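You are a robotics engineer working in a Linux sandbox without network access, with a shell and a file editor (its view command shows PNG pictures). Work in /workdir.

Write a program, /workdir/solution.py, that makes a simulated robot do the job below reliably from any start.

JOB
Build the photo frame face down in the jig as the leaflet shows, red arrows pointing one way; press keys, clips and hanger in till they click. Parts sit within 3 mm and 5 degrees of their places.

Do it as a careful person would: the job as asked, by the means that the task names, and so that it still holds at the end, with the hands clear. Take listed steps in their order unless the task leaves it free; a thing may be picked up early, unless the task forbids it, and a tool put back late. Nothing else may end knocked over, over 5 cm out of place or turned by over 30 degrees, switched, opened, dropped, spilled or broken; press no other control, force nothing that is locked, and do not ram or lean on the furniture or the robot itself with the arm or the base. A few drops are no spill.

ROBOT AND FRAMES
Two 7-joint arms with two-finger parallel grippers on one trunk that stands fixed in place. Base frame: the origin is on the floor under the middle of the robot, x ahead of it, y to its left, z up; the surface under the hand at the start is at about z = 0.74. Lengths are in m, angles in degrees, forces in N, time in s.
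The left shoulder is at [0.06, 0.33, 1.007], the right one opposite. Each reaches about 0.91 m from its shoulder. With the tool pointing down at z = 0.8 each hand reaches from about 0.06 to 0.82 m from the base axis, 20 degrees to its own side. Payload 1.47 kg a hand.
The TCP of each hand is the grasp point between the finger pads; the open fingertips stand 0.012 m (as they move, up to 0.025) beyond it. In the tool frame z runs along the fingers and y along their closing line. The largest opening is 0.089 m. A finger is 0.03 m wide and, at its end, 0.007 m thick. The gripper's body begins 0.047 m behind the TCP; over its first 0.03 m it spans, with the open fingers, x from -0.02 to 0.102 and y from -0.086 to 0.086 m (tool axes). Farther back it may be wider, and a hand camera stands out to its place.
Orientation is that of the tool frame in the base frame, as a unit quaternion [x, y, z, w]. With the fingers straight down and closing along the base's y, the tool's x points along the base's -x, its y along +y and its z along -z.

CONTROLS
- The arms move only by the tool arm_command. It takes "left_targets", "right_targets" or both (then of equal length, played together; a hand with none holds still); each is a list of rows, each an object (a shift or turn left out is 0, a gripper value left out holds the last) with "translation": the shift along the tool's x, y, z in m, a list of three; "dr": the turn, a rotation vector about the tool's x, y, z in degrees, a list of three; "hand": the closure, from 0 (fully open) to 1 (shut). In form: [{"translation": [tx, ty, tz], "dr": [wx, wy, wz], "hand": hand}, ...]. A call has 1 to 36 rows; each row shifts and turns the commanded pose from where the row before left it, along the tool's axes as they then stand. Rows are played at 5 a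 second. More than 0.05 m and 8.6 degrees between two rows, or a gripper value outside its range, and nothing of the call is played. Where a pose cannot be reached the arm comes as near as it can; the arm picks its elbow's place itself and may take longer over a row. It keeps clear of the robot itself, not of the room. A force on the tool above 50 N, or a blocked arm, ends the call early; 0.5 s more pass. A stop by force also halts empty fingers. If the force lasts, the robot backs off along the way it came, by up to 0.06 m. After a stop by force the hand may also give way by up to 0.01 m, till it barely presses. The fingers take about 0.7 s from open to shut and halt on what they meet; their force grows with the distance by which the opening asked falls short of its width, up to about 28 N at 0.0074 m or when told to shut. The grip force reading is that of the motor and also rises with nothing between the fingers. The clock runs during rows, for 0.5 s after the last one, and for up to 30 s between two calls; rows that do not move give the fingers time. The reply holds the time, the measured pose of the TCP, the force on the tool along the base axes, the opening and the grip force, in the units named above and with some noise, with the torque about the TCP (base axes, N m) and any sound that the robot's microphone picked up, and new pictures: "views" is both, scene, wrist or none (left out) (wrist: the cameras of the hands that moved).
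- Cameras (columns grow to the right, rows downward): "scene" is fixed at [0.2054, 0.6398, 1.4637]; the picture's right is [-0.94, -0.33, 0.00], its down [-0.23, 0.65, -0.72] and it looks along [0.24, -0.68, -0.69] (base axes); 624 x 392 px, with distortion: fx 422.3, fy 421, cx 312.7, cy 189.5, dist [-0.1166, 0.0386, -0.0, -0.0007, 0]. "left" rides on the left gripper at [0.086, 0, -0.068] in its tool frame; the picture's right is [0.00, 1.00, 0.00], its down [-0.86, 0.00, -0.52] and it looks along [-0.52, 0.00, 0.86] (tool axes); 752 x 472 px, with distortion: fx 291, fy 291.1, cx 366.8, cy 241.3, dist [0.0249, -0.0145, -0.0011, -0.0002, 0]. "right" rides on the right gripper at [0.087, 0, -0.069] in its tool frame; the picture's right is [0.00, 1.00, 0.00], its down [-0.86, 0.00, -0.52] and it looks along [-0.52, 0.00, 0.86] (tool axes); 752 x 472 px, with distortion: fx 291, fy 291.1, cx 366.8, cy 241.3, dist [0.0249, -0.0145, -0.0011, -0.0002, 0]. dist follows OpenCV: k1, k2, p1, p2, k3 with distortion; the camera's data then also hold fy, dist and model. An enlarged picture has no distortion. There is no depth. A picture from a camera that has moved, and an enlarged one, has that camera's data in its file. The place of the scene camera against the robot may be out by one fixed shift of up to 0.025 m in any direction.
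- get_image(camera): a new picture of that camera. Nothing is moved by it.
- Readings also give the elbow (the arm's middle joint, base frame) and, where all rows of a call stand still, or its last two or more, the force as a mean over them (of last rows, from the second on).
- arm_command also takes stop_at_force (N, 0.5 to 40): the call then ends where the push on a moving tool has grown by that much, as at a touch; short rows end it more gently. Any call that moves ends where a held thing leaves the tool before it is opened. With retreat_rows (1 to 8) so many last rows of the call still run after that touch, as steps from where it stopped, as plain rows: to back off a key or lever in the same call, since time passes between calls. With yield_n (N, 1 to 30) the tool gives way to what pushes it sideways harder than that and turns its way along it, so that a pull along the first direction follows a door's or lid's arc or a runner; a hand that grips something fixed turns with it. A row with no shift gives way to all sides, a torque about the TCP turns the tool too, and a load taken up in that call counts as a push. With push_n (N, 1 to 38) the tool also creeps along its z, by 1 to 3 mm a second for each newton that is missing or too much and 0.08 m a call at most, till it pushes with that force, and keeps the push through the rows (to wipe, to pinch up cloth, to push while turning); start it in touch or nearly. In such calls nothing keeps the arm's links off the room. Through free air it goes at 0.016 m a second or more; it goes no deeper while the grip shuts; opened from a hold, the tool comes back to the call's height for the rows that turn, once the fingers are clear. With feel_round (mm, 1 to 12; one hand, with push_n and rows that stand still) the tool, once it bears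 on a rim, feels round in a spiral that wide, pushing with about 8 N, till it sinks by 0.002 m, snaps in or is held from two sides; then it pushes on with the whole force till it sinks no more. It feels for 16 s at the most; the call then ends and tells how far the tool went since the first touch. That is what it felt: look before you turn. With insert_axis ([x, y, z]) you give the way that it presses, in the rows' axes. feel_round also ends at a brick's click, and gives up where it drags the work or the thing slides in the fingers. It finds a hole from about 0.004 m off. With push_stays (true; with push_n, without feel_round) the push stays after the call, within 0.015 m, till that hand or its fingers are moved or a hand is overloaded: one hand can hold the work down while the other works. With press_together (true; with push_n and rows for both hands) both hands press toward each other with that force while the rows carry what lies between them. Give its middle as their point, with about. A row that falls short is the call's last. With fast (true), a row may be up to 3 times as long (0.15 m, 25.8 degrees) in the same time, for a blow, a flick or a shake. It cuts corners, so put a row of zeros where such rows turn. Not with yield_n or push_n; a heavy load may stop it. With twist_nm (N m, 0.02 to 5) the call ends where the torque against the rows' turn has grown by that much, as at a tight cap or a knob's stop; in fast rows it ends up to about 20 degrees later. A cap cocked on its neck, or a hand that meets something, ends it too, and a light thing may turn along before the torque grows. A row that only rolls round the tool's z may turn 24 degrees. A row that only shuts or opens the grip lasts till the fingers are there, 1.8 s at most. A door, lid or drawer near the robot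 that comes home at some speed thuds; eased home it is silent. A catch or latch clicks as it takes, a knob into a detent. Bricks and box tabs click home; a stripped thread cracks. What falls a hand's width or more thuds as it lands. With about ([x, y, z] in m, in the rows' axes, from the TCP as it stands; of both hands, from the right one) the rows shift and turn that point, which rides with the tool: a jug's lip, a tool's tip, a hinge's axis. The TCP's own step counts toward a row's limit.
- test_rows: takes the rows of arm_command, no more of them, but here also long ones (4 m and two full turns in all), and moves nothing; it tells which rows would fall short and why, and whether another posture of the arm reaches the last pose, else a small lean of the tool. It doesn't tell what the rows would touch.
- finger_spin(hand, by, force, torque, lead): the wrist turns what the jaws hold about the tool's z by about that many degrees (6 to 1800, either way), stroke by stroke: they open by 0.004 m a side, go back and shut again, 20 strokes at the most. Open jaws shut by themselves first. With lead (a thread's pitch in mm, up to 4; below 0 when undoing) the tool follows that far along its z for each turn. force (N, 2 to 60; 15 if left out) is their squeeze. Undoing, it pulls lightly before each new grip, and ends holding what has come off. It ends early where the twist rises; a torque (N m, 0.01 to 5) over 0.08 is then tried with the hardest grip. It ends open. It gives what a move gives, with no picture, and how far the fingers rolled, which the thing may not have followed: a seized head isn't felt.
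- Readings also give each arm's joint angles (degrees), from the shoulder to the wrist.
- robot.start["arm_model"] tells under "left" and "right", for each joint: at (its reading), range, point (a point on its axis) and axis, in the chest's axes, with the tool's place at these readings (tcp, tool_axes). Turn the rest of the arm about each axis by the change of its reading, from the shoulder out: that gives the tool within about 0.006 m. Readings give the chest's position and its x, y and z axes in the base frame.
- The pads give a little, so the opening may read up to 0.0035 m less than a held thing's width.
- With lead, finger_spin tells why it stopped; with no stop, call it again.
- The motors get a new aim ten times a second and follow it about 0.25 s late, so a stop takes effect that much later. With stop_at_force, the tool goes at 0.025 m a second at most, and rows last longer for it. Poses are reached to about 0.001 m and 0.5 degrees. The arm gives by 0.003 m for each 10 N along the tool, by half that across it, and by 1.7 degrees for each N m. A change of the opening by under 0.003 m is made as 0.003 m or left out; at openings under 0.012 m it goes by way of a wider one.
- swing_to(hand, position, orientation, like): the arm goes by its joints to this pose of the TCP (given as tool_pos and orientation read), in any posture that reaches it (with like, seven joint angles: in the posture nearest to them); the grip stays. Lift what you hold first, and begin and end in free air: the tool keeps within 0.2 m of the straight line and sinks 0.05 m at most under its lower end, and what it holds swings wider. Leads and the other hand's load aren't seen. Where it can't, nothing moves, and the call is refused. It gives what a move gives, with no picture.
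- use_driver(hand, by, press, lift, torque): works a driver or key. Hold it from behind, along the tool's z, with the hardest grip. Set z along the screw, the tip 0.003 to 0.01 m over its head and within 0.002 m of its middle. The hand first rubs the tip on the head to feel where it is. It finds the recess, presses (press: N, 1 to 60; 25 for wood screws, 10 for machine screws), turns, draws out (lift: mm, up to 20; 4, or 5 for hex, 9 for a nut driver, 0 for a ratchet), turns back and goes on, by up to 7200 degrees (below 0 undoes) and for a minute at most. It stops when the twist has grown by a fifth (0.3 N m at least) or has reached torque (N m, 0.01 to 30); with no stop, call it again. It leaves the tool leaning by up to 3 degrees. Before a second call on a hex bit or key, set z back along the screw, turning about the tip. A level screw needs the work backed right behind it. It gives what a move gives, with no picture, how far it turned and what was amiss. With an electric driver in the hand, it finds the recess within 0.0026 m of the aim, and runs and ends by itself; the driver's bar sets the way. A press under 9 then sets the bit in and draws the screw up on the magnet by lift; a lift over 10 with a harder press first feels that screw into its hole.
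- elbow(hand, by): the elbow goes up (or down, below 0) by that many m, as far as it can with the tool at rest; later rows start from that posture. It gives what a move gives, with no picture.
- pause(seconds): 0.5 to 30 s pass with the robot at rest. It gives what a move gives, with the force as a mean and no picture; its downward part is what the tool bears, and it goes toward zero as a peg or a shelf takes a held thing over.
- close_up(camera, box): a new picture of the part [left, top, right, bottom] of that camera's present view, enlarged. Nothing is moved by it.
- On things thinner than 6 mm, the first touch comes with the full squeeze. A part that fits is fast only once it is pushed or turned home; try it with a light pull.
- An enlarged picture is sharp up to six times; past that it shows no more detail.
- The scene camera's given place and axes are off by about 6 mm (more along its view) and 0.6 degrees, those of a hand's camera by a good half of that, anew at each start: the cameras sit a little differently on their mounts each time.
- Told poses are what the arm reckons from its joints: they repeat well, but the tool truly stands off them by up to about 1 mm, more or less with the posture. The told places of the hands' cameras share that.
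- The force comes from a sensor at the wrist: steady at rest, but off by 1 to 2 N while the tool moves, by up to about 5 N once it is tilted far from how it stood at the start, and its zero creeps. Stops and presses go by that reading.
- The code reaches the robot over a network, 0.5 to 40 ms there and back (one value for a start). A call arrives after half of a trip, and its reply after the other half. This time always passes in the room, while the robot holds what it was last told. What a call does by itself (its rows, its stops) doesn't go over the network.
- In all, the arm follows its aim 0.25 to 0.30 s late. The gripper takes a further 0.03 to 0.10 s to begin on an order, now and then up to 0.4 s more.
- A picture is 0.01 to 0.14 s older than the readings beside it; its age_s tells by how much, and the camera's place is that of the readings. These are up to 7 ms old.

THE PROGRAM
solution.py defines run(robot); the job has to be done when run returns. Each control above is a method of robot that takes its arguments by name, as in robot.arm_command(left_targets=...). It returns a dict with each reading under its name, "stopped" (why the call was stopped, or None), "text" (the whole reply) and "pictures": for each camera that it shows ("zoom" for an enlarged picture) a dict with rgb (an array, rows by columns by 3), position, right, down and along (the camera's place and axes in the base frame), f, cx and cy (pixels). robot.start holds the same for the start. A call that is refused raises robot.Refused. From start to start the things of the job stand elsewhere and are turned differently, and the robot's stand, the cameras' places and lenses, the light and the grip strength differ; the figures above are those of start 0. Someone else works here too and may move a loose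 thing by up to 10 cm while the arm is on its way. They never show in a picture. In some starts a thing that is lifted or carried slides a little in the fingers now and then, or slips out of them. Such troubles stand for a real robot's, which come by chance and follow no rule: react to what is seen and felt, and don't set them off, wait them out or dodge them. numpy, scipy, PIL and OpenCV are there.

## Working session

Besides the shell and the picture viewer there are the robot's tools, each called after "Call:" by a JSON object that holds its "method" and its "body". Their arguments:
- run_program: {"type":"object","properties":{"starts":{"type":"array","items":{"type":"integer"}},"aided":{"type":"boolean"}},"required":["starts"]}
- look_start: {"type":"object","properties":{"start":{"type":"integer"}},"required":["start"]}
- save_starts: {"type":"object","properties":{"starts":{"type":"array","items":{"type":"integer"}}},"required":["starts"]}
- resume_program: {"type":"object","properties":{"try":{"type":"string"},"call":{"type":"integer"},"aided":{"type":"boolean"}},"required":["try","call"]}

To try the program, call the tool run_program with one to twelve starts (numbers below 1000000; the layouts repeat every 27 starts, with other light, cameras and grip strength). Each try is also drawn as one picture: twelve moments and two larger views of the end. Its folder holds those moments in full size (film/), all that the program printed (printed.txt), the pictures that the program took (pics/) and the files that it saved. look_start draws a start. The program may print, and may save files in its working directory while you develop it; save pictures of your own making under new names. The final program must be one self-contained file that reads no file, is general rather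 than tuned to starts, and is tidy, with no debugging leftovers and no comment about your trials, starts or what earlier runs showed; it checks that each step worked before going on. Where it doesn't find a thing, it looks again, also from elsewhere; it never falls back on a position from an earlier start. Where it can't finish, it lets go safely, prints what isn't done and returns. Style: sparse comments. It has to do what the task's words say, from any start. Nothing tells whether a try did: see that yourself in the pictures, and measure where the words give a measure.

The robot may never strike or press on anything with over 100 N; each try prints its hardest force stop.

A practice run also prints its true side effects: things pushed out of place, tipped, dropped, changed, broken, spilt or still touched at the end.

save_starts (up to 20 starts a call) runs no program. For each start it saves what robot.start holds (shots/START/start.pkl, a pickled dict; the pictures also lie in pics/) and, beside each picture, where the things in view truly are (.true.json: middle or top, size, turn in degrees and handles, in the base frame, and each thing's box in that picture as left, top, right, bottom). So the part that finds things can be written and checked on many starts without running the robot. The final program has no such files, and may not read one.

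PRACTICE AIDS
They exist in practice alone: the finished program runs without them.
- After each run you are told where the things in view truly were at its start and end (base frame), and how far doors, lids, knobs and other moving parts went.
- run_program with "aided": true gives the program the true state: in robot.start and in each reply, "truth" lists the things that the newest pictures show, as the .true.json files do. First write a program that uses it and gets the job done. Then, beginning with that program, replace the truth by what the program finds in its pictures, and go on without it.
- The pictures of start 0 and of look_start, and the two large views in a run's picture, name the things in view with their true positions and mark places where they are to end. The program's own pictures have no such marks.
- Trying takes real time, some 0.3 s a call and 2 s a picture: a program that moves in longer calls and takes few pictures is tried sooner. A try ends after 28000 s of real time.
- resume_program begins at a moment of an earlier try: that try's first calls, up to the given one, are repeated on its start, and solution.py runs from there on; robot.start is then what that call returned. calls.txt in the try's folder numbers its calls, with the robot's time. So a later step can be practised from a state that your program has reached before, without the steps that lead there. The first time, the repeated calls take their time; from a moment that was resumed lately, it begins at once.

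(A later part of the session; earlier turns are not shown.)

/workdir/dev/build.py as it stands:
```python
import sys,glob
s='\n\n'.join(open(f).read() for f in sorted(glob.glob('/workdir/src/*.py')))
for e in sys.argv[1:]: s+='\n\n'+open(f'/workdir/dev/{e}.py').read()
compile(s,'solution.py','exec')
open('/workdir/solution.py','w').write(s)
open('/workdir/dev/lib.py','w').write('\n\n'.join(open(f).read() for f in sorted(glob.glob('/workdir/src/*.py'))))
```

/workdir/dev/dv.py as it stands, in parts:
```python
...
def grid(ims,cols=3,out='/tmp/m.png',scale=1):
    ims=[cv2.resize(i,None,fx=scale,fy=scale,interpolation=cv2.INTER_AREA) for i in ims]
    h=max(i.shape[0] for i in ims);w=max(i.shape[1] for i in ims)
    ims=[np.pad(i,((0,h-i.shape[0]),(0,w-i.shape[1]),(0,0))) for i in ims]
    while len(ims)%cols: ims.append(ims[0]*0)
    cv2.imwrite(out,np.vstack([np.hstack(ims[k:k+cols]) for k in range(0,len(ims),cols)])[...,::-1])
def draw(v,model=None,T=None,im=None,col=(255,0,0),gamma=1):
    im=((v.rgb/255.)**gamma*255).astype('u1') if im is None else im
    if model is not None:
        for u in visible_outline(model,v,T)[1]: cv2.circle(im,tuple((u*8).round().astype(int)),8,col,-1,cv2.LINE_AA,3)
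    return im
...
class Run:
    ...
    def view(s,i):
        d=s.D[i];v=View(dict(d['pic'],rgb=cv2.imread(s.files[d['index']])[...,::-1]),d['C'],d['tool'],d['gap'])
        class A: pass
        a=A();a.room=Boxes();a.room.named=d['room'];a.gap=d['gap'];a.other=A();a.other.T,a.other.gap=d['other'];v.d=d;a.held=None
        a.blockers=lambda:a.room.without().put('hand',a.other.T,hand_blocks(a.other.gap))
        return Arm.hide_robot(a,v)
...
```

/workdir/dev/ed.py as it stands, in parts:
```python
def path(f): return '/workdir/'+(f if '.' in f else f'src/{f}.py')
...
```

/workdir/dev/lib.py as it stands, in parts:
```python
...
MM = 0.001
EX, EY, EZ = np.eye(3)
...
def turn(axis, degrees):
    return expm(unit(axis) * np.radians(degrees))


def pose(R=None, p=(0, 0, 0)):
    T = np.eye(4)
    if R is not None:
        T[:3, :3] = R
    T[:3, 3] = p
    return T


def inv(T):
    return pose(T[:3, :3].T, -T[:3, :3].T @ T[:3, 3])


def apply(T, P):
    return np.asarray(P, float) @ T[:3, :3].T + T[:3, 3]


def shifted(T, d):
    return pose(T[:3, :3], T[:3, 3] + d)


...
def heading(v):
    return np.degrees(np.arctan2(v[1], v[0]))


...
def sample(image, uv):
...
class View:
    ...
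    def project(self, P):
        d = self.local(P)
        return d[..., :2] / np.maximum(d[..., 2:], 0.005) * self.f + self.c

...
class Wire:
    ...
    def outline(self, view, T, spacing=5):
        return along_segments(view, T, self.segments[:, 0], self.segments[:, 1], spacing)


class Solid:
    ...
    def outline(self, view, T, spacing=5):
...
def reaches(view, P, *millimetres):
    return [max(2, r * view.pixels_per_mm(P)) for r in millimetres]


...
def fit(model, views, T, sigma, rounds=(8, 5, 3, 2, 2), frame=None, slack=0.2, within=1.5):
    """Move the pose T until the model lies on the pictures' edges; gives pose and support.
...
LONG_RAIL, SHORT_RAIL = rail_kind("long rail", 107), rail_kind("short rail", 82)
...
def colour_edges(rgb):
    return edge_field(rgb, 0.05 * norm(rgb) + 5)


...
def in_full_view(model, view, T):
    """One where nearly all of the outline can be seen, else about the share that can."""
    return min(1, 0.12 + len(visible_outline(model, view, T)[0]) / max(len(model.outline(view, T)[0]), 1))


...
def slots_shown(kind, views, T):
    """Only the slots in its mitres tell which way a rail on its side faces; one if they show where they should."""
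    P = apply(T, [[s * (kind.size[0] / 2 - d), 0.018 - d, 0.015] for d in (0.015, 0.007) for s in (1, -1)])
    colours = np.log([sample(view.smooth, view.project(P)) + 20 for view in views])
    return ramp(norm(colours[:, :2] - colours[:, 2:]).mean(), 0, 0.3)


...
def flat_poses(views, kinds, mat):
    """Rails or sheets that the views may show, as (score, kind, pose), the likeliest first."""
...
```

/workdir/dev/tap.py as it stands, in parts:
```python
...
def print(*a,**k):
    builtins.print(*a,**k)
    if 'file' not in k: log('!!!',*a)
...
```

```bash
cd /workdir && cat src/i_build.py
```

```text
# ---------------------------------------------------------------- building the frame

ENTRY = {KEY: 0.012, CLIP: 0.007, HANGER: 0.003}
SUNK = {KEY: 0.0035, CLIP: 0.0038, HANGER: 0.00085}
PECKS = {KEY: 2, CLIP: 8, HANGER: 8}
PINCH_DEPTH = 0.011
RIM = 0.03


def on_edge(P, side, lean, gap):
    """The tool's pose, its camera toward the heading side, with the fingertips' lower edge at the point P."""
    return pose(downward(side) @ turn(EY, lean), P) @ pose(None, [HALF_FINGER * np.sign(lean), 0, -fingertip(gap)])


class Pinch:
    """Fingers pitched down over and under a sheet's edge, which lies toward -inward in the sheet's frame."""

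    def __init__(self, kind, inward, along, pitch, flip):
        self.inward, self.pitch, self.flip, self.thickness = inward, pitch, flip, kind.size[2]
        self.hinge = np.cross(EZ, inward)
        self.length, self.width = abs(inward @ kind.size), abs(self.hinge @ kind.size)
        self.far = inward * self.length / 2
        self.edge = self.hinge * along - self.far
        a = np.radians(pitch)
        self.opening = 0.002 + (self.thickness + 0.002 + PINCH_DEPTH * np.sin(a)) / np.cos(a)
        self.open = self.tool(pitch, self.opening, 0.002)
        self.shut = self.tool(0, self.thickness, 0)

    def tool(self, pitch, gap, play):
        R = turn(self.hinge, pitch)
        ahead, up = R @ self.inward, R @ EZ
        place = self.edge + up * (gap / 2 - play) - ahead * (fingertip(gap) - PINCH_DEPTH)
        return pose(axes(self.flip * up, ahead), place)

    def propped(self, S, pitch):
        """The sheet at S, with the held edge raised about the far one."""
        return S @ shifted(turned(np.eye(4), turn(self.hinge, pitch), self.far), -self.inward * 0.002)

    def entering(self, S, rim, sense):
        """The propped sheet's way into the rebate: it starts turned, so that its corners clear the sides."""
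        end, inward = self.propped(S, self.pitch), S[:3, :3] @ self.inward
        pivot = apply(end, self.far) - inward * (rim - S[2, 3]) / 2 / np.tan(np.radians(self.pitch))
        return [shifted(turned(end, expm(EZ * a), pivot), -inward * (self.width / 2 * abs(np.sin(a)) + 0.003))
                for a in np.linspace(sense * np.arccos(1 - 0.0065 / self.width), 0, 12)] + [end]

    def lowering(self, S, G, rim):
        """Tool poses and openings that let the held edge down on the lower pad, till that is just over rim."""
        a, start = np.radians(self.pitch), self.propped(S, self.pitch)
        edge, along = apply(inv(G), self.edge), self.hinge @ G[:3, :3]
        depth = fingertip(self.thickness) - edge[2] + edge[0] * along[2] / along[0]
        last = np.degrees(np.arcsin((rim + 0.001 - S[2, 3] + depth * np.sin(a) + 0.007 * np.cos(a)) / self.length))
        poses, gaps = [], []
        for pitch in np.linspace(self.pitch, last, 24):
            bend = np.radians(self.pitch - pitch)
            gaps.append(depth * np.tan(bend) + self.thickness / np.cos(bend) + 0.004)
            way = apply(self.propped(S, pitch), self.edge) - apply(start, self.edge)
            way += start[:3, 2] * (gaps[-1] - self.thickness) / 2
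            poses.append(backed(shifted(start @ G, way), fingertip(gaps[-1]) - fingertip(self.thickness)))
        return poses, gaps


class Builder(Hands):
    """pending, once a part has been let go at its place, is what is left to do to get it home."""

    def __init__(self, robot):
        super().__init__(robot)
        self.stocked, self.unpressed, self.pending = False, {}, None
        self.troubles = (Failed, robot.Refused, ValueError, cv2.error)

    def jig_in(self, views, marks, J, P):
        """The jig's pose, about J, as the marks round the point P show it in the views; and their support."""
        about, model = pose(J[:3, :3], P), Wire(marks.segments - apply(inv(J), P))
        sigma = (1, 1, 0.9, 0.05, 0.05, 0.8 if marks is BACK_MARKS else 0.3)
        fits = [refit(model, views, T, sigma, P, widest=1.4) for T in around(about, 0.0016)]
        seen, score = max(fits, key=lambda f: f[1] - 10 * norm(f[0][:3, 3] - P))
        return seen @ inv(about) @ J, score

    def sight_jig(self, arm, T, P, gap=None, marks=FRAME_EDGES, height=0.03, span=0.06):
        """Hover over the pose T and give the jig's pose as seen round the point P, both in the jig's frame."""
        T, P = self.J @ T, apply(self.J, [*P[:2], RIM])
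        views = self.two_views(arm, arm.aloft(T, EZ, gap or arm.gap, height), [T], gap, P, span)
        for view in views:
            view.blockers = view.blockers.only("own", "held", *self.placed(RAILS if marks is JIG_EDGES else [CLIP]))
        J, score = self.jig_in(views, marks, self.J, P)
        if arm.held is not None:
            self.look_in_hand(arm)
        if score < 0.5:
            self.located = False
            raise Failed("the work in the jig does not look as it should")
        return J

    def sight_place(self, arm, place, *how):
        """The tool's pose that puts the held part in its place, as this hand's camera sees both."""
        J = self.sight_jig(arm, place @ inv(arm.in_hand), place[:3, 3], None, *how)
        return J @ place @ inv(arm.in_hand)

    # ---- rails

    def put_rail(self, arm, place):
        """Come down a little outside the mitres of the neighbours, then between the jig's corners."""
        T = self.sight_place(arm, place, JIG_EDGES, 0.04, 0.4)
        outward = (self.J @ place)[:3, 1]
        above = shifted(T, EZ * 0.024 + outward * 0.002)
        arm.follow([above], step=0.012)
        arm.settle(above)
        for way in (-EZ * 0.011, -EZ * 0.002 - outward * 0.0021, -EZ * 0.016):
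            if arm.touch(way, 5):
                break
        for radius in (0.0012, 0.0018, 0.0024):
            if 0.002 < arm.T[2, 3] - T[2, 3] < 0.022:
                arm.ease()
                arm.wiggle(radius)
                arm.touch(raised(T, -0.005)[:3, 3] - arm.aim[:3, 3], 6)
        arm.ease()
        arm.check_hold()
        seated = arm.T[2, 3] - T[2, 3] < 0.0025
        if seated:
            self.pending = lambda: True
            self.let_go(arm)
        else:
            arm.withdraw(EZ * 0.02)
        self.rise(arm)
        return seated

    # ---- keys, clips and hanger

    def dab(self, arm, T, depth):
        """Come down on the pose T till something is met, at most depth under it; gives the sideways drift."""
        above = raised(T, 0.003)
        arm.follow([raised(arm.aim, max(above[2, 3] - arm.aim[2, 3], 0)), above], step=0.01)
        arm.settle(above, 0.0003)
        start = arm.T
        arm.touch(-EZ * (0.003 + depth), 4, 0.0007)
        arm.check_hold()
        return (arm.T - start)[:2, 3]

    def peck(self, arm, T, entry):
        """Set the part down again and again, each time where its hole most likely is; tells whether it went in."""
        spots = np.array(list(itertools.product(np.arange(-15, 16) * 0.0002, repeat=2)))
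        sight = (T @ arm.in_hand - arm.T @ arm.true_mount)[:3, 3]
        mouth, centre, drift, misses = raised(T, entry), np.zeros(2), np.zeros(2), np.zeros((0, 3))

        def caught(at_spots):
            return np.exp(-(cdist(spots, at_spots) / 0.0009) ** 4)

        def sunk():
            return mouth[2, 3] - arm.T[2, 3] > SUNK[arm.held]
        if arm.held is HANGER:
            drift = self.dab(arm, shifted(mouth, -self.J[:3, 0] * 0.005), 0.005) / 2
            mouth[2, 3] = arm.T[2, 3]
        for _ in range(PECKS[arm.held]):
            odds = (1 + (norm(spots) / 0.001) ** 2) ** -2 * np.prod(1 - 0.8 * caught(misses[:, :2] - centre), 1)
            spot = centre + spots[np.argmax(odds @ caught(spots))]
            drift = (drift + self.dab(arm, shifted(mouth, [*spot - drift, 0]), entry + 0.005)) / 2
            misses = np.vstack([misses, (arm.T - mouth)[:3, 3]])
            if not sunk():
                arm.wiggle(0.0014, 1.5)
                arm.touch(-EZ * (entry + 0.005), 4, 0.0007)
            if sunk():
                return True
            # The hole lies where the camera's line of sight meets the height that was felt.
            centre = sight[:2] / sight[2] * (misses[:, 2].max() + 0.0003)
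        return False

    def put_small(self, arm, place):
        kind, clicks = arm.held, arm.clicks
        T = self.sight_place(arm, place, BACK_MARKS if kind is HANGER else FRAME_EDGES, ENTRY[kind] + 0.02)
        if self.peck(arm, T, ENTRY[kind]):
            if kind is KEY:
                arm.push(8, 4)
                arm.push(1, 5)
                self.pending = functools.partial(self.feel_key, place, clicks)
            elif arm.push_home(clicks):
                self.pending = lambda: True
        if self.pending:
            self.let_go(arm)
        else:
            arm.withdraw(EZ * 0.016)
        self.rise(arm)
        if kind is KEY and not self.pending:
            # Only a key's lower end slips readily into the slot.
            self.located = False
            self.reject_key(arm)
        return bool(self.pending)

    def touch_poses(self, points, gap=0.0, sides=None):
        """An arm, and its poses, all turned alike, that set its fingertips on the points (in the jig's frame)."""
        for lean, arm in itertools.product((0, 8, 16, 24), self.arms_for(apply(self.J, points[0]))):
            places = apply(self.jig_by[arm], points)
            outward = heading(places[0] - arm.shoulder)
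            for side in sorted(sides or [outward], key=lambda a: abs(wrap(a - outward))):
                poses = [on_edge(P, side, lean, gap) for P in places]
                if arm.posture_for([raised(T, dz) for T in poses for dz in (0.04, -0.01)]) is not None:
                    self.use(arm)
                    return arm, poses
        raise NoWay("no arm reaches a place on the frame")

    def feel_down(self, arm, T, gap=0.0):
        arm.travel(arm.aloft(T, EZ, gap), [T], gap)
        arm.follow([raised(T, 0.012)], gap, still=2)
        arm.settle(raised(T, 0.012), 0.0007)
        arm.touch(-EZ * 0.025, 2, 0.0008)

    def feel_heights(self, points, gap=0.0, sides=None):
        """How much higher than expected the work stands at each further point, measured from the first."""
        arm, poses = self.touch_poses(points, gap, sides)
        heights = []
        for T in poses:
            self.feel_down(arm, T, gap)
            arm.push(3, 4)
            heights.append(arm.T[2, 3] - T[2, 3])
            arm.withdraw(EZ * 0.012)
            self.rise(arm)
        return np.array(heights[1:]) - heights[0]

    def feel_key(self, place, clicks):
        """A key's ends look alike. The right way up it rests on its catch; the wrong way up it sinks flush."""
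        top = np.array([*place[:2, 3], RIM])
        proud, = self.feel_heights([top - EX * 0.034 * np.sign(top[0]), top])
        if self.active.clicks > clicks:
            return True
        if proud < 0.0005:
            return self.draw_key(place)
        self.unpressed[name_of(place)] = place
        return True

    def press_key(self, place):
        clicks = self.active.clicks
        arm, (T,) = self.touch_poses([[*place[:2, 3], RIM]])
        for _ in range(2):
            if arm.clicks == clicks:
                self.feel_down(arm, T)
                if arm.push_home(clicks):
                    del self.unpressed[name_of(place)]
                arm.withdraw(EZ * 0.016)
                self.rise(arm)
        if arm.clicks == clicks:
            del self.unpressed[name_of(place)], self.home[name_of(place)]
            self.pending = functools.partial(self.draw_key, place)
            raise Failed("the key does not click")

    def draw_key(self, place):
        """One hand raises the short rail and the key on it; the other takes the key by the half that stands out."""
        drawer = self.arms[int(place[1, 3] < 0)]
        holder, out, lift = drawer.other, place[:3, 0] * np.sign(place[1, 0]) * drawer.side, 0.008
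        middle = np.array([place[0, 3], 0.02 * holder.side, RIM - 0.0068])
        hold = on_edge(middle, 90 * holder.side, -32, 0.03)
        for lean in (-0.1, -4, -8):
            draw = on_edge(np.array([*place[:2, 3], RIM + 0.0012]) + out * 0.033, heading(out), lean, KEY.size[1])
            if drawer.posture_for([self.J @ draw, raised(self.J @ draw, 0.04)]) is not None:
                break
        lift -= 0.00025 * lean
        self.use(holder)
        self.close_in(holder, self.sight_jig(holder, hold, middle, 0.036, span=0.12) @ hold)
        self.shut_on(holder, SHORT_RAIL, 0.03)
        self.J, down = self.jig_by[drawer], holder.aim
        J = self.sight_jig(drawer, draw, place[:3, 3], 0.016)
        try:
            holder.touch(EZ * lift, 12, 0.0005)
            self.close_in(drawer, J @ draw)
            for _ in range(2):
                drawer.set_gap(0, 4)
                if drawer.gap < 0.005:
                    drawer.set_gap(0.016)
                    holder.touch(EZ * 0.004, 12, 0.0005)
            self.last_seen, self.pending = apply(J, place[:3, 3]), None
            self.shut_on(drawer, KEY, KEY.size[1])
            self.pending = functools.partial(self.draw_key, place)
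        finally:
            holder.touch(raised(down, -0.003)[:3, 3] - holder.aim[:3, 3], 10, 0.0005)
        drawer.held, drawer.in_hand = KEY, inv(draw) @ raised(place, lift)
        drawer.follow([raised(drawer.aim, 0.007)], step=0.001)
        drawer.check_hold()
        self.pending = None
        self.rise(drawer)
        holder.ease()
        self.let_go(holder)
        self.rise(holder)
        self.reject_key(drawer)

    def reject_key(self, arm):
        """Lay the held key down, and remember it as lying upside down."""
        self.set_down(arm)
        part = self.inspect_small(self.last_seen, KEY.shade)
        if part is not None and not part.tumbled:
            part.T = min(part.poses, key=lambda T: T[2, 2])
            part.twins = [twin for twin in KEY.twins if twin[2, 2] > 0]
        raise Failed("the key was the wrong way up")

    # ---- glass, photo and back

    def plan_pinch(self, part, place):
        """The arm, the pinch, the place (for the glass maybe turned round) and the tool's way with the sheet."""
        kind, others, options = part.kind, self.room.without(part), []
        for inward, flip, along in itertools.product((EX, -EX, EY, -EY), (1, -1), (0, 0.018, -0.018)):
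            for pitch in (40, 48, 56, 62):
                pinch = Pinch(kind, inward, along, pitch, flip)
                T = part.T @ pinch.open
                room = min(hand_room(others, backed(T, d), pinch.opening) for d in (0, 0.01, 0.02))
                for arm, twin in itertools.product(self.arms, kind.twins) if room > 0.0012 else ():
                    averted = max(0, arm.side * (twin[:3, :3] @ inward)[1])
                    cost = arm.reluctance(T) + 0.03 * pitch + 10 * abs(along) + 0.6 * averted - 200 * min(room, 0.003)
                    options.append((cost, arm, pinch, place @ twin))
                if room > 0.003:
                    break
        best = (np.inf,)
        for cost, arm, pinch, goal in sorted(options, key=lambda option: option[0]):
            T = part.T @ pinch.open
            lowering, gaps = pinch.lowering(self.J @ goal, pinch.shut, self.J[2, 3] + RIM)
            if cost > best[0] or hand_room(others, lowering[-1], gaps[-1]) < 0:
                continue
            try:
                there = [arm.aloft(T, -T[:3, 2], pinch.opening, 0.05), T, raised(T, pinch.length)]
            except NoWay:
                continue
            here = [raised(lowering[0], 0.04), lowering[0], lowering[-1]]
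            postures = [arm.posture_for(there), arm.posture_for(here[::-1])]
            if all(q is not None and arm.links_clear(q) for q in postures):
                way = there + sweep(there[-1], here[0])[1:-1] + here
                in_one = arm.posture_for(way) is not None
                cost += sum(map(arm.strain, postures)) + (0 if in_one else 0.7)
                best = min(best, (cost, arm, pinch, goal, way if in_one else there), key=lambda option: option[0])
        if len(best) == 1:
            raise Failed(f"no way to take the {kind.name}")
        return best[1:]

    def take_sheet(self, arm, part, pinch, way):
        kind = part.kind
        self.use(arm)
        self.forget(part)
        views = self.two_views(arm, way[0], way[1:], pinch.opening, apply(part.T, pinch.edge), 0.25)
        seen, score = refit(kind.model, views, part.T, (1.5, 1.5, 0.7, 0.3, 0.3, 0.6), part.centre)
        if score < 0.6:
            raise Failed(f"the {kind.name} is not where it was")
        self.close_in(arm, seen @ pinch.open)
        arm.set_gap(0, 4)
        arm.held, arm.in_hand = kind, inv(pinch.shut)
        arm.check_hold()
        arm.follow([arm.aloft(arm.aim, EZ, pinch.thickness)], step=0.006)
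        arm.check_hold()

    def watch_sheet(self, arm):
        """Let the other hand's camera measure how the held sheet hangs; gives the jig's pose to go with that."""
        kind, watcher = arm.held, arm.other
        J = self.jig_by[watcher]
        expected = J @ inv(self.J) @ arm.T @ arm.in_hand
        views = self.close_views(expected[:3, 3] - EZ * 0.03, 0.27, 0.32, 2, watcher, expected[:3, 2])
        self.park(watcher)
        arm.check_hold()
        if not views:
            return self.J

        def fits(starts):
            return [refit(kind.model, views, T, (4, 4, 1.5, 1, 1, 4), T[:3, 3], T, 5) for T in starts]
        found = fits(turned(expected, turn(expected[:3, 2], swing), arm.T[:3, 3]) for swing in (0, 8, -8))
        if max(score for _, score in found) < 0.8:
            facing = copy.copy(views[0])
            facing.C = inv(expected) @ facing.C
            found += fits(expected @ T for T in flat_search(facing, 0, kind.rim, range(-45, 46, 3), None, 2, 0.003))
        seen, score = best_of(found)
        if score < 0.6:
            return self.J
        arm.in_hand = inv(arm.T) @ self.J @ inv(J) @ seen
        for view in views:
            view.blockers = view.blockers.only("own", "hand", "links").put("sheet", seen, kind.boxes)
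        frame, score = self.jig_in(views, FRAME_EDGES, J, apply(J, EZ * RIM))
        return self.J @ inv(J) @ frame if score > 0.6 else self.J

    def carry_sheet(self, arm, pinch, S, rim):
        hover = arm.aloft(pinch.propped(S, pinch.pitch) @ inv(arm.in_hand), EZ, arm.gap)
        arm.travel(hover, pinch.lowering(S, pinch.shut, rim)[0][::23], step=0.025)
        arm.rest()
        arm.check_hold()

    def lay_down(self, arm, pinch, S, rim):
        """Set the far edge down, straighten it, let the held edge down, and draw the lower finger from under it."""
        G = inv(arm.in_hand)
        for sense in (1, -1, 0):
            way = [T @ G for T in pinch.entering(S, rim, sense)]
            hover = raised(way[0], arm.aim[2, 3] - way[0][2, 3])
            q = arm.rehearse(arm.q, [arm.aim, hover], arm.gap, -0.01)
            if q is not None and arm.rehearse(q, [hover] + way[::4]) is not None:
                break
        arm.follow([hover, raised(way[0], 0.012)], step=0.012, degrees=3)
        arm.settle(raised(way[0], 0.012))
        arm.touch(-EZ * 0.014, 1.5, 0.0006)
        arm.check_hold()
        floor = max(arm.T[2, 3] - way[0][2, 3], 0)
        arm.play([raised(T, floor + (rim - S[2, 3]) / 5) for T in way[:1] * 2 + way + way[-1:]])
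        arm.held = None
        arm.play(*pinch.lowering(raised(S, floor), G, rim))
        arm.follow([shifted(arm.aim, -S[:3, :3] @ pinch.inward * 0.015)], step=0.001)
        arm.follow([backed(raised(arm.aim, 0.02), 0.02)])
        self.rise(arm)

    def put_sheet(self, part, place):
        arm, pinch, place, way = self.plan_pinch(part, place)
        self.take_sheet(arm, part, pinch, way)
        rim = self.J[2, 3] + RIM
        try:
            self.carry_sheet(arm, pinch, self.J @ place, rim)
            S = self.watch_sheet(arm) @ place
        except NoWay:
            self.carry_sheet(arm, pinch, part.T, part.T[2, 3])
            self.lay_down(arm, pinch, part.T, part.T[2, 3])
            raise
        self.last_seen = S[:3, 3]
        self.lay_down(arm, pinch, S, rim)

    def seat_sheet(self, kind, place):
        """Feel whether the sheet lies flat in the rebate; if not, sweep it off the rails."""
        side, top = self.arms_for(self.J[:3, 3])[0].side, place[2, 3] + kind.size[2]
        points = np.array([[0, 0.088, RIM], [0.025, 0.026, top], [-0.025, -0.026, top]]) * [1, side, 1]
        for attempt in range(3):
            for _, rail in RAIL_PLACES if attempt else ():
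                self.sweep_rail(rail)
            proud = self.feel_heights(points, 0.06, (90, -90))
            if proud.max() < 0.0013:
                return proud.min() > -0.65 * kind.size[2]
        return False

    def sweep_rail(self, rail):
        """Draw the spread fingertips inward just above a rail, as far as the rebate."""
        outward = heading((self.J @ rail)[:, 1])
        arm, (T,) = self.touch_poses([apply(rail, [0, 0.016, 0.02])], 0.06, (outward, outward - 180))
        self.feel_down(arm, T, 0.06)
        tips = apply(inv(self.J @ rail) @ arm.T, [[x, 0, fingertip(arm.gap)] for x in (HALF_FINGER, -HALF_FINGER)])
        arm.settle(raised(arm.T, 0.0009), 0.0003)
        arm.touch(-(self.J @ rail)[:3, 1] * (tips[:, 1].min() + 0.0125), 3, 0.0008)
        self.rise(arm)

    # ---- the leaflet's steps

    def fit_part(self, part, place):
        """One attempt to bring the part to its place."""
        kind = part.kind
        if kind in SHEETS:
            if norm(part.T[:3, 3] - (self.J @ place)[:3, 3]) < 0.015:
                self.forget(part)
            else:
                self.put_sheet(part, place)
            self.pending = functools.partial(self.seat_sheet, kind, place)
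            return
        arm = self.take(part, place)
        put = self.put_rail if kind in RAILS else self.put_small
        if arm is not None:
            self.last_seen = apply(self.J @ place, kind.middle)
            if not any(put(arm, place) for _ in range(2)):
                self.located = False
                raise Failed(f"the {kind.name} does not go in")

    def recover(self):
        """Get both hands empty and into free air."""
        for arm in sorted(self.arms, key=lambda a: a.held is not None):
            if arm.held is not None and arm.gap < 0.0009:
                x, y, _ = apply(arm.T @ arm.in_hand, arm.held.middle)
                self.last_seen, arm.held = self.landing(np.array([[x, y, self.J[2, 3] + z] for z in FALL])), None
            if self.air.distance(apply(arm.T, arm.outline(arm.gap))).min() < 0.005:
                if arm.held is None:
                    self.let_go(arm)
                self.rise(arm)
            if arm.held is not None:
                self.set_down(arm)

    def take_stock(self):
        """Find the parts that the hands will first have to work among."""
        for kind, count in ((LONG_RAIL, 2), (SHORT_RAIL, 2), (GLASS, 1), (PHOTO, 1), (BACK, 1), (KEY, 4)):
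            self.find(kind, count)
        self.stocked = True

    def find(self, kind, count):
        """The loose parts of a kind; looks first where one was last seen, else where the board holds them."""
        near, self.last_seen, before = self.last_seen, None, list(self.loose)
        parts = self.room.only(*self.loose, *self.home)
        if kind in SMALL and near is not None and parts.distance(near[None])[0] > 0.003:
            self.inspect_small(near, kind.shade)
        if kind in RAILS and near is not None:
            self.inspect_fallen(near, kind)
        if kind in SHEETS and not self.known(kind):
            self.inspect_flat(apply(self.J @ RESTS[kind], kind.middle), (kind,), self.J @ RESTS[kind])
        self.gather(kind, count, apply(self.J, STORES[kind]) if near is None else near)
        for part in self.known(kind):
            part.tumbled |= part.centre[2] < self.J[2, 3] or (near is not None and part not in before)
        return self.known(kind)

    def fill(self, place, kind, count):
        """Fit one of the count parts of the kind that should be loose. A key lost at its slot may lie in it."""
        P = (self.J @ place)[:3, 3]
        lost_there = self.last_seen is not None and norm(self.last_seen - P) < 0.03
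        parts = self.find(kind, count)
        if kind is KEY and lost_there and len(parts) < count:
            self.pending = functools.partial(self.feel_key, place, self.active.clicks)
        elif parts:
            # A fallen rail comes first, as it may lie on the others; of small parts the tumbled come last.
            part = min(parts, key=lambda p: (p.tries, p.tumbled != (kind in RAILS), norm(p.centre - P)))
            part.tries += 1
            self.fit_part(part, place)
        else:
            raise Hopeless(f"no {kind.name} is to be seen")

    def misplaced(self, items):
        """Those of the parts that a look at the frame does not find in their places."""
        P = apply(self.J, EZ * RIM)
        views = self.close_views(P, 0.21, 0.3, 2)
        if not views:
            raise Failed("the frame cannot be looked at")
        J, _ = self.jig_in(views, JIG_EDGES, self.J, P)
        wrong = []
        for name, (kind, place) in items.items():
            S = J @ place
            seen, score = refit(kind.model, views, S, (2, 2, 1, 1, 1, 3), S[:3, 3], S)
            if score < 0.6 or norm(seen[:3, 3] - S[:3, 3]) > 0.003 or angle(seen, S) > 5:
                wrong.append(name)
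        return wrong

    def check_rails(self):
        """Strike off the rails that do not lie in their places; tells whether all do."""
        wrong = self.misplaced(self.home) if self.home else []
        for name in wrong:
            self.last_seen = (self.J @ self.home.pop(name)[1])[:3, 3]
            self.room.drop(name)
        return not wrong

    def advance(self, items):
        """Do the next thing for one step of the leaflet; tells whether the step is done."""
        self.recover()
        if not self.located:
            self.locate()
            if items is STEPS[0]:
                self.check_rails()
        if not self.stocked:
            self.take_stock()
        missing = [name for name in items if name not in self.home]
        if not missing:
            for place in reversed(list(self.unpressed.values())):
                self.press_key(place)
            return items is not STEPS[0] or self.check_rails()
        kind, place = items[missing[0]]
        if self.pending is None:
            self.fill(place, kind, sum(items[name][0] is kind for name in missing))
        if self.pending is not None:
            is_home, self.pending = self.pending(), None
            if not is_home:
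                raise Failed(f"the {kind.name} is not home")
            self.home[missing[0]], self.last_seen = (kind, place), None
            self.room.put(missing[0], self.J @ place, kind.boxes)
        return False

    def step(self, items):
        """Advance till the step is done, or a dozen attempts in a row have brought no part home."""
        attempts, most = 0, len(self.home)
        while attempts < 12:
            try:
                if self.advance(items):
                    return
            except self.troubles as trouble:
                print(f"Looking again: {trouble}.")
            attempts, most = (0, len(self.home)) if len(self.home) > most else (attempts + 1, most)
        raise Hopeless("too many attempts failed")

    def build(self):
        for items in STEPS:
            self.step(items)
        for name in self.misplaced({name: self.home[name] for name in self.placed((*RAILS, CLIP, HANGER))}):
            del self.home[name]

    def stand_clear(self):
        for action in (self.recover, *[functools.partial(self.park, arm) for arm in self.arms]):
            try:
                action()
            except self.troubles as trouble:
                print(f"While standing clear: {trouble}.")


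def numbered(places):
    return {kind.name + (f" {i + 1}" if len(places) > 1 else ""): (kind, T) for i, (kind, T) in enumerate(places)}


STEPS = [numbered(places)
         for places in (RAIL_PLACES, KEY_PLACES, *[[p] for p in SHEET_PLACES], CLIP_PLACES, HANGER_PLACES)]


def name_of(place):
    return next(name for items in STEPS for name, (_, T) in items.items() if T is place)


def run(robot):
    builder = Builder(robot)
    try:
        builder.build()
    except (*builder.troubles, Hopeless) as trouble:
        print(f"Stopped: {trouble}.")
    builder.stand_clear()
    missing = [name for items in STEPS for name in items if name not in builder.home or name in builder.unpressed]
    print("Not done: " + ", ".join(missing) + "." if missing else "The frame is built.")
```

```bash
cd /workdir && cp -r src src_ctx11 && python3 dev/build.py tap && cat > dev/t2.py <<'EOF'
import sys,time;sys.path.insert(0,'/workdir/dev')
from dv import *
r=Run('046_start266');J=r.extra
print(J[:3,3])
grid([draw(r.view(i),gamma=.7) for i in (53,54,56,57)],2)
EOF
python3 dev/t2.py; nproc
```

```text
[ 0.45 -0.08  0.75]
2
```

View /tmp/m.png

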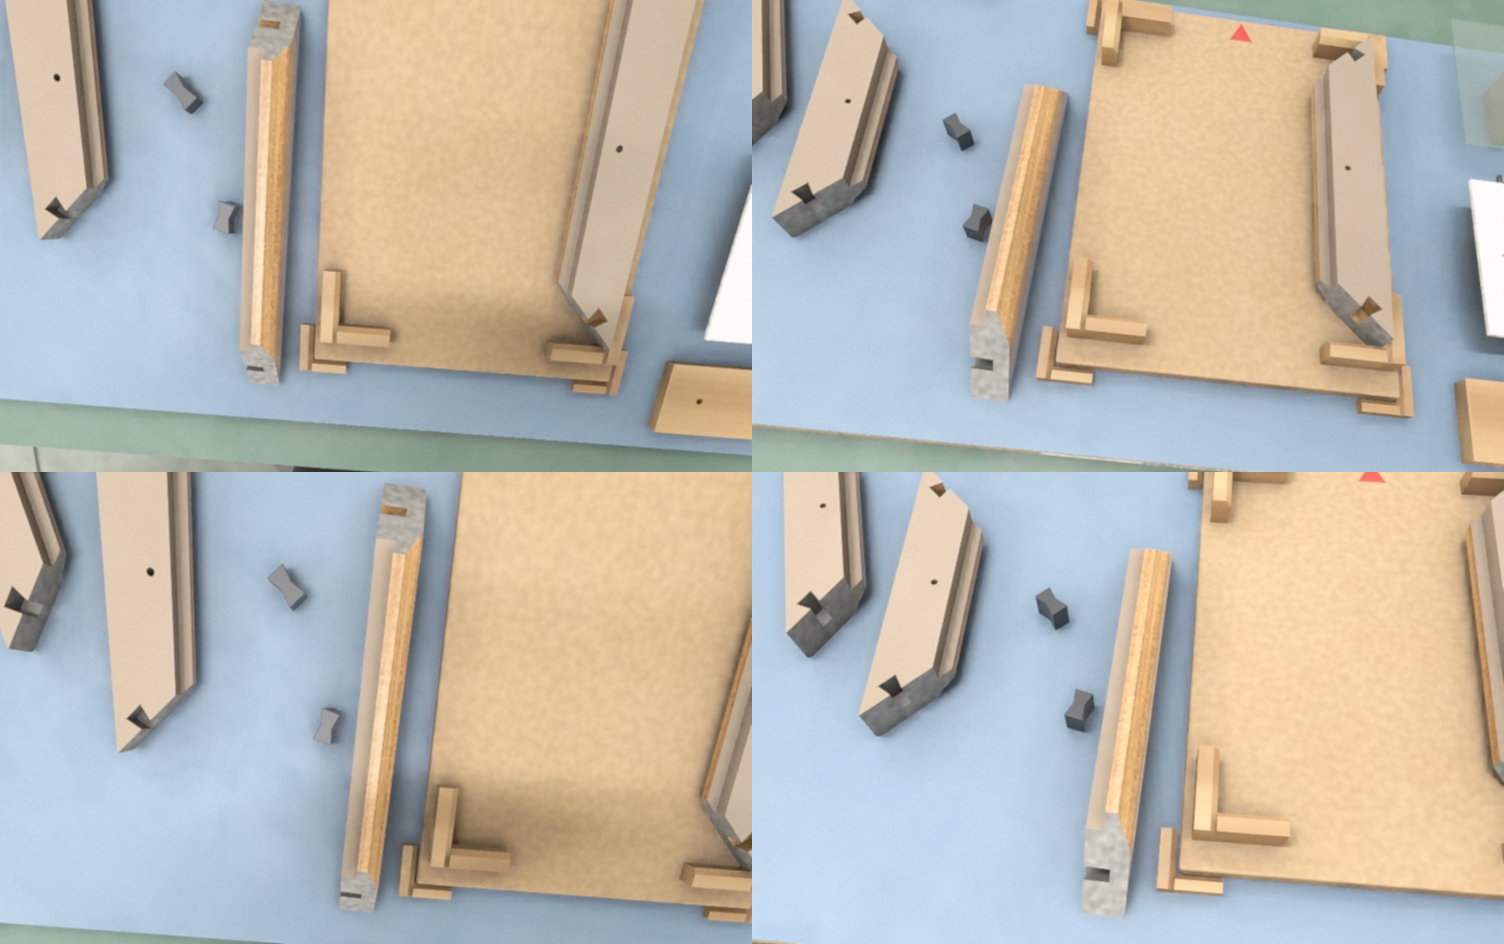

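```bash
cd /workdir && cat > dev/t2.py <<'EOF'
import sys,time;sys.path.insert(0,'/workdir/dev')
from dv import *
import lib
r=Run('046_start266');J=r.extra;k=LONG_RAIL
S0=pose(turn(EZ,-2)@turn(EX,90),[.397,.044,.767])@pose(None,-k.middle)
print(S0[:3,2],S0[:3,1])
S0=pose(turn(EZ,178)@turn(EX,-90),[.397,.044,.767])@pose(None,-k.middle)
print(S0[:3,2],S0[:3,1])
for pair in ((53,54),(56,57)):
    vs=[r.view(i) for i in pair];P=apply(S0,k.middle)
    S,s=fit(k.solid,vs,S0,(4,4,4,6,4,3),reaches(vs[0],P,4,3,2,1.2,.6,.6),frame=S0,slack=.4)
    print(pair,s,apply(inv(J)@S,k.middle)*1000,heading(S[:,0]),S[2,:3],in_full_view(k.solid,vs[0],S),slots_shown(k,vs,S))
    t=time.time()
    for sc,_,T in flat_poses(vs[:1],(k,),J[2,3]): print('  lead',round(sc,2),(apply(inv(J)@T,k.middle)*1000).round(),round(heading(T[:,0]),1),T[2,:3])
    print(time.time()-t)
EOF
python3 dev/t2.py; grep -n "def flat_search" -A3 src/f_find.py | head -5; sed -n 1,113p src/a_base.py
```

```text
[-0.03 -1.    0.  ] [0. 0. 1.]
[-0.03 -1.    0.  ] [-0. -0. -1.]
(53, 54) 0.9453006601964588 [-48.11 126.81  19.33] 178.1335374184386 [ 0.01 -1.    0.06] 1 0.40291008
  lead 0.89 [-39. 128.  -1.] 178.2 [0.01 0.32 0.95]
  lead 0.62 [-40.  96.   7.] -0.9 [-0.09  0.02  1.  ]
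  lead 0.58 [-112.    6.    3.] 90.5 [-0.01 -0.24  0.97]
  lead 0.49 [-41. 107.   1.] 6.0 [-0.    0.02  1.  ]
  lead 0.0 [ -3. -69.   8.] 180.0 [0. 0. 1.]
0.5551347732543945
(56, 57) 0.9555385233351812 [-49.21 125.13  23.04] 178.01974712833513 [ 0.01 -1.    0.03] 1 0.19880345
  lead 0.7 [-39. 115.  10.] 178.1 [0.27 0.04 0.96]
  lead 0.61 [ 35. 237.  11.] 0.0 [0.01 0.02 1.  ]
  lead 0.56 [-34. 133.  11.] 177.9 [0.07 0.01 1.  ]
  lead 0.33 [-113.   -4.    1.] 88.4 [ 0.1  -0.34  0.94]
  lead 0.32 [-34.  86.   8.] -8.7 [-0.11 -0.05  0.99]
0.521245002746582
39:def flat_search(view, z, outline, yaws, colour, count, cell):
40-    """Likeliest poses at the height z of a flat shape with the given outline (mm)."""
41-    corners = np.array(list(itertools.product(*[(0, n) for n in view.rgb.shape[1::-1]])))
42-    middle = view.on_level(np.array(view.rgb.shape[1::-1]) / 2, z)[:2]
"""Builds the photo frame in its jig: rails, keys, glass, photo, back, clips, hanger."""
import copy
import functools
import itertools

import cv2
import numpy as np
from scipy.spatial import ConvexHull
from scipy.spatial.distance import cdist
from scipy.spatial.transform import Rotation

MM = 0.001
EX, EY, EZ = np.eye(3)


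class Failed(Exception):
    """A step did not work; the caller may look again and retry."""


class NoWay(Failed):
    """An arm cannot get to a pose."""


class Hopeless(Exception):
    """The job cannot be finished."""


# ---------------------------------------------------------------- geometry

def unit(v):
    v = np.asarray(v, float)
    return v / (np.linalg.norm(v, axis=-1, keepdims=True) + 1e-12)


def norm(v):
    return np.linalg.norm(v, axis=-1)


def expm(v):
    return cv2.Rodrigues(np.array(v, float))[0]


def logm(R):
    return Rotation.from_matrix(R[:3, :3]).as_rotvec()


def turn(axis, degrees):
    return expm(unit(axis) * np.radians(degrees))


def pose(R=None, p=(0, 0, 0)):
    T = np.eye(4)
    if R is not None:
        T[:3, :3] = R
    T[:3, 3] = p
    return T


def inv(T):
    return pose(T[:3, :3].T, -T[:3, :3].T @ T[:3, 3])


def apply(T, P):
    return np.asarray(P, float) @ T[:3, :3].T + T[:3, 3]


def shifted(T, d):
    return pose(T[:3, :3], T[:3, 3] + d)


def raised(T, dz):
    return shifted(T, EZ * dz)


def backed(T, d):
    return shifted(T, -T[:3, 2] * d)


def turned(T, R, about):
    return pose(R @ T[:3, :3], about + R @ (T[:3, 3] - about))


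def axes(y, z):
    z = unit(z)
    x = unit(np.cross(y, z))
    return np.column_stack([x, np.cross(z, x), z])


def angle(A, B):
    return np.degrees(np.arccos(np.clip((np.sum(A[:3, :3] * B[:3, :3]) - 1) / 2, -1, 1)))


def heading(v):
    return np.degrees(np.arctan2(v[1], v[0]))


def wrap(degrees):
    return (degrees + 180) % 360 - 180


def between(A, B, s):
    R = A[:3, :3] @ expm(s * logm(A[:3, :3].T @ B[:3, :3]))
    return pose(R, A[:3, 3] + s * (B[:3, 3] - A[:3, 3]))


def downward(camera_side):
    """Fingers straight down, the camera toward the given heading."""
    return turn(EZ, camera_side) @ np.diag([1.0, -1.0, -1.0])


def sight_from(azimuth, tilt):
    """A line of sight tilted off the plumb line, the eye toward the given heading."""
    return turn(EZ, azimuth) @ turn(EY, tilt) @ -EZ
```

```bash
cd /workdir && cat > dev/t2.py <<'EOF'
import sys,time;sys.path.insert(0,'/workdir/dev')
from dv import *
import lib
r=Run('046_start266');J=r.extra;k=LONG_RAIL;kind=k;mat=J[2,3]
S0=pose(turn(EZ,-2)@turn(EX,-90),[.397,.044,.767])@pose(None,-k.middle)
for pair in ((53,54),(56,57)):
    vs=views=[r.view(i) for i in pair];P=apply(S0,k.middle)
    S,s=fit(k.solid,vs,S0,(4,4,4,6,4,3),reaches(vs[0],P,4,3,2,1.2,.6,.6),frame=S0,slack=.4)
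    print(pair,s,apply(inv(J)@S,k.middle)*1000,heading(S[:,0]),S[2,:3],in_full_view(k.solid,vs[0],S),slots_shown(k,vs,S))
    for sc,_,T in flat_poses(vs[:1],(k,),J[2,3])[:3]:
        print('  lead',round(sc,2),(apply(inv(J)@T,k.middle)*1000).round(),round(heading(T[:,0]),1),T[2,:3])
        model=k.solid;rolls=(-105,-90,-75,165,180,195)
        fields = [cv2.GaussianBlur(colour_edges(view.smooth), (0, 0), 2) for view in views]
        P, R = apply(T, kind.middle), turn(EZ, heading(T[:, 0]))
        ray = (P - views[0].eye) / (P - views[0].eye)[2]
        steps = np.array(list(itertools.product(range(-36, 37, 4), range(-40, 41, 2), range(2, 42, 3)))) * MM
        shifts = steps[:, :2] @ R.T[:2] + np.outer(mat + steps[:, 2] - P[2], ray)
        starts = []
        for yaw, pitch, roll in itertools.product((0, 180), range(-10, 11, 5), rolls):
            S = pose(R @ turn(EZ, yaw) @ turn(EY, pitch) @ turn(EX, roll), P) @ pose(None, -kind.middle)
            total = 0
            for view, field in zip(views, fields):
                X, n = model.outline(view, S, 14)
                edges = sample(field, view.project(apply(S, X) + shifts[:, None]))
                total = total + np.einsum("ijk,kj->i", edges, [n[:, 0] ** 2 - n[:, 1] ** 2, 2 * n[:, 0] * n[:, 1]]) / len(n)
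            starts.append((shifted(S, shifts[total.argmax()]), total.max(),(yaw,pitch,roll)))
        for n,(S,t,a) in enumerate(sorted(starts,key=lambda s:-s[1])):
            if n<5 or (a[1]==0 and a[2]==-90):
                F,s=fit(model, views, S, (4, 4, 4, 6, 4, 3), reaches(views[0], P, 4, 3, 2, 1.2, 0.6, 0.6), frame=S, slack=0.4)
                print('     ',n,a,round(t,2),(apply(inv(J)@S,k.middle)*1000).round(),'->',round(s,2),(apply(inv(J)@F,k.middle)*1000).round(),round(heading(F[:,0])),round(slots_shown(k,vs,F),2))
EOF
python3 dev/t2.py
```

```text
(53, 54) 0.9702163387356192 [-48.16 125.53  19.15] -1.9349869266072914 [-0.   -1.    0.02] 1 1.0
  lead 0.89 [-39. 128.  -1.] 178.2 [0.01 0.32 0.95]
      0 (180, -5, -75) 1.09 [-48. 107.   5.] -> 0.74 [-50. 106.   7.] 0 0.42
      1 (180, -10, -75) 1.09 [-52. 107.   2.] -> 0.7 [-52. 107.   4.] -1 0.46
      2 (180, 0, -90) 1.08 [-44. 127.  14.] -> 0.95 [-45. 126.  15.] -2 1.0
      3 (0, 0, -105) 1.06 [-48. 122.  20.] -> 0.79 [-43. 123.  15.] 178 0.49
      4 (0, -5, -105) 1.05 [-36. 123.  14.] -> 0.78 [-31. 124.  10.] 179 0.66
      5 (0, 0, -90) 1.03 [-40. 129.  11.] -> 0.93 [-39. 129.  12.] 178 0.49
  lead 0.62 [-40.  96.   7.] -0.9 [-0.09  0.02  1.  ]
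      0 (180, -5, -90) 1.06 [-44. 126.  20.] -> 0.95 [-46. 127.  20.] 179 0.33
      1 (0, 5, -90) 1.03 [-32. 127.  11.] -> 0.86 [-33. 127.  13.] 0 0.3
      2 (180, 0, -90) 1.01 [-48. 126.  20.] -> 0.95 [-48. 127.  19.] 178 0.4
      3 (0, -5, -75) 1.0 [-44. 108.   2.] -> 0.71 [-45. 107.   5.] 0 1.0
      4 (180, -10, -90) 0.99 [-32. 126.  17.] -> 0.89 [-34. 127.  16.] -180 0.71
      16 (0, 0, -90) 0.95 [-40. 127.  11.] -> 0.92 [-41. 128.  12.] -2 0.26
  lead 0.58 [-112.    6.    3.] 90.5 [-0.01 -0.24  0.97]
      0 (180, 0, -75) 0.91 [-122.   -6.    5.] -> 0.81 [-121.   -6.    4.] -90 0.44
      1 (180, -5, -75) 0.82 [-121.   -5.    8.] -> 0.79 [-120.   -6.    8.] -88 1.0
      2 (180, 5, -75) 0.81 [-122.  -18.    5.] -> 0.82 [-121.  -17.    4.] -90 1.0
      3 (0, 0, -75) 0.81 [-118.   -2.   23.] -> 0.72 [-118.   -4.   24.] 90 1.0
      4 (0, 0, -90) 0.78 [-118.   -8.   14.] -> 0.68 [-119.   -5.   16.] 91 0.53
      5 (180, 0, -90) 0.78 [-120.   -8.   14.] -> 0.7 [-120.   -7.   11.] -90 1.0
(56, 57) 0.9950363520118926 [-48.17 125.    19.54] -2.0073453048753356 [-0.01 -1.   -0.01] 1 1.0
  lead 0.7 [-39. 115.  10.] 178.1 [0.27 0.04 0.96]
      0 (180, 5, -90) 1.12 [-39. 104.   2.] -> 0.94 [-41. 104.   0.] -2 0.59
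      1 (180, 10, -90) 1.12 [-39. 104.   2.] -> 0.88 [-38. 105.  -1.] -2 0.34
      2 (0, 0, -90) 1.09 [-46. 125.  17.] -> 0.95 [-49. 125.  23.] 178 0.2
      3 (180, 0, -90) 1.09 [-43. 105.   2.] -> 0.89 [-43. 104.   3.] -2 0.61
      4 (180, -10, -90) 1.08 [-51. 105.   2.] -> 0.25 [-53. 105.   3.] -2 0.46
  lead 0.61 [ 35. 237.  11.] 0.0 [0.01 0.02 1.  ]
      0 (180, 0, 180) 0.91 [ 32. 239.   5.] -> 0.8 [ 36. 239.   7.] -179 0.34
      1 (180, 0, 165) 0.81 [ 31. 238.   8.] -> 0.84 [ 33. 236.  11.] -180 0.15
      2 (180, 0, 195) 0.81 [ 34. 234.  14.] -> 0.86 [ 36. 237.  10.] -180 0.3
      3 (180, -5, 195) 0.76 [ 35. 236.   8.] -> 0.87 [ 35. 239.   6.] -179 0.3
      4 (0, 0, -105) 0.75 [ 16. 245.   5.] -> 0.96 [ 17. 245.   6.] 1 0.25
      6 (180, 0, -90) 0.72 [ 10. 244.  14.] -> 0.7 [  7. 246.  12.] -180 0.13
      7 (0, 0, -90) 0.72 [ 19. 244.   8.] -> 1.0 [ 21. 246.   5.] 0 1.0
  lead 0.56 [-34. 133.  11.] 177.9 [0.07 0.01 1.  ]
      0 (0, -5, -90) 1.18 [-42. 125.  17.] -> 0.94 [-45. 125.  23.] 178 0.26
      1 (0, 0, -90) 1.18 [-46. 125.  17.] -> 0.95 [-49. 125.  23.] 178 0.2
      2 (0, -10, -90) 1.14 [-34. 125.  14.] -> 0.93 [-35. 125.  22.] 178 0.27
      3 (180, 0, -90) 1.13 [-46. 125.  17.] -> 1.0 [-48. 125.  19.] -2 1.0
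      4 (0, 5, -90) 1.13 [-54. 125.  17.] -> 0.95 [-49. 125.  23.] 178 0.2
```

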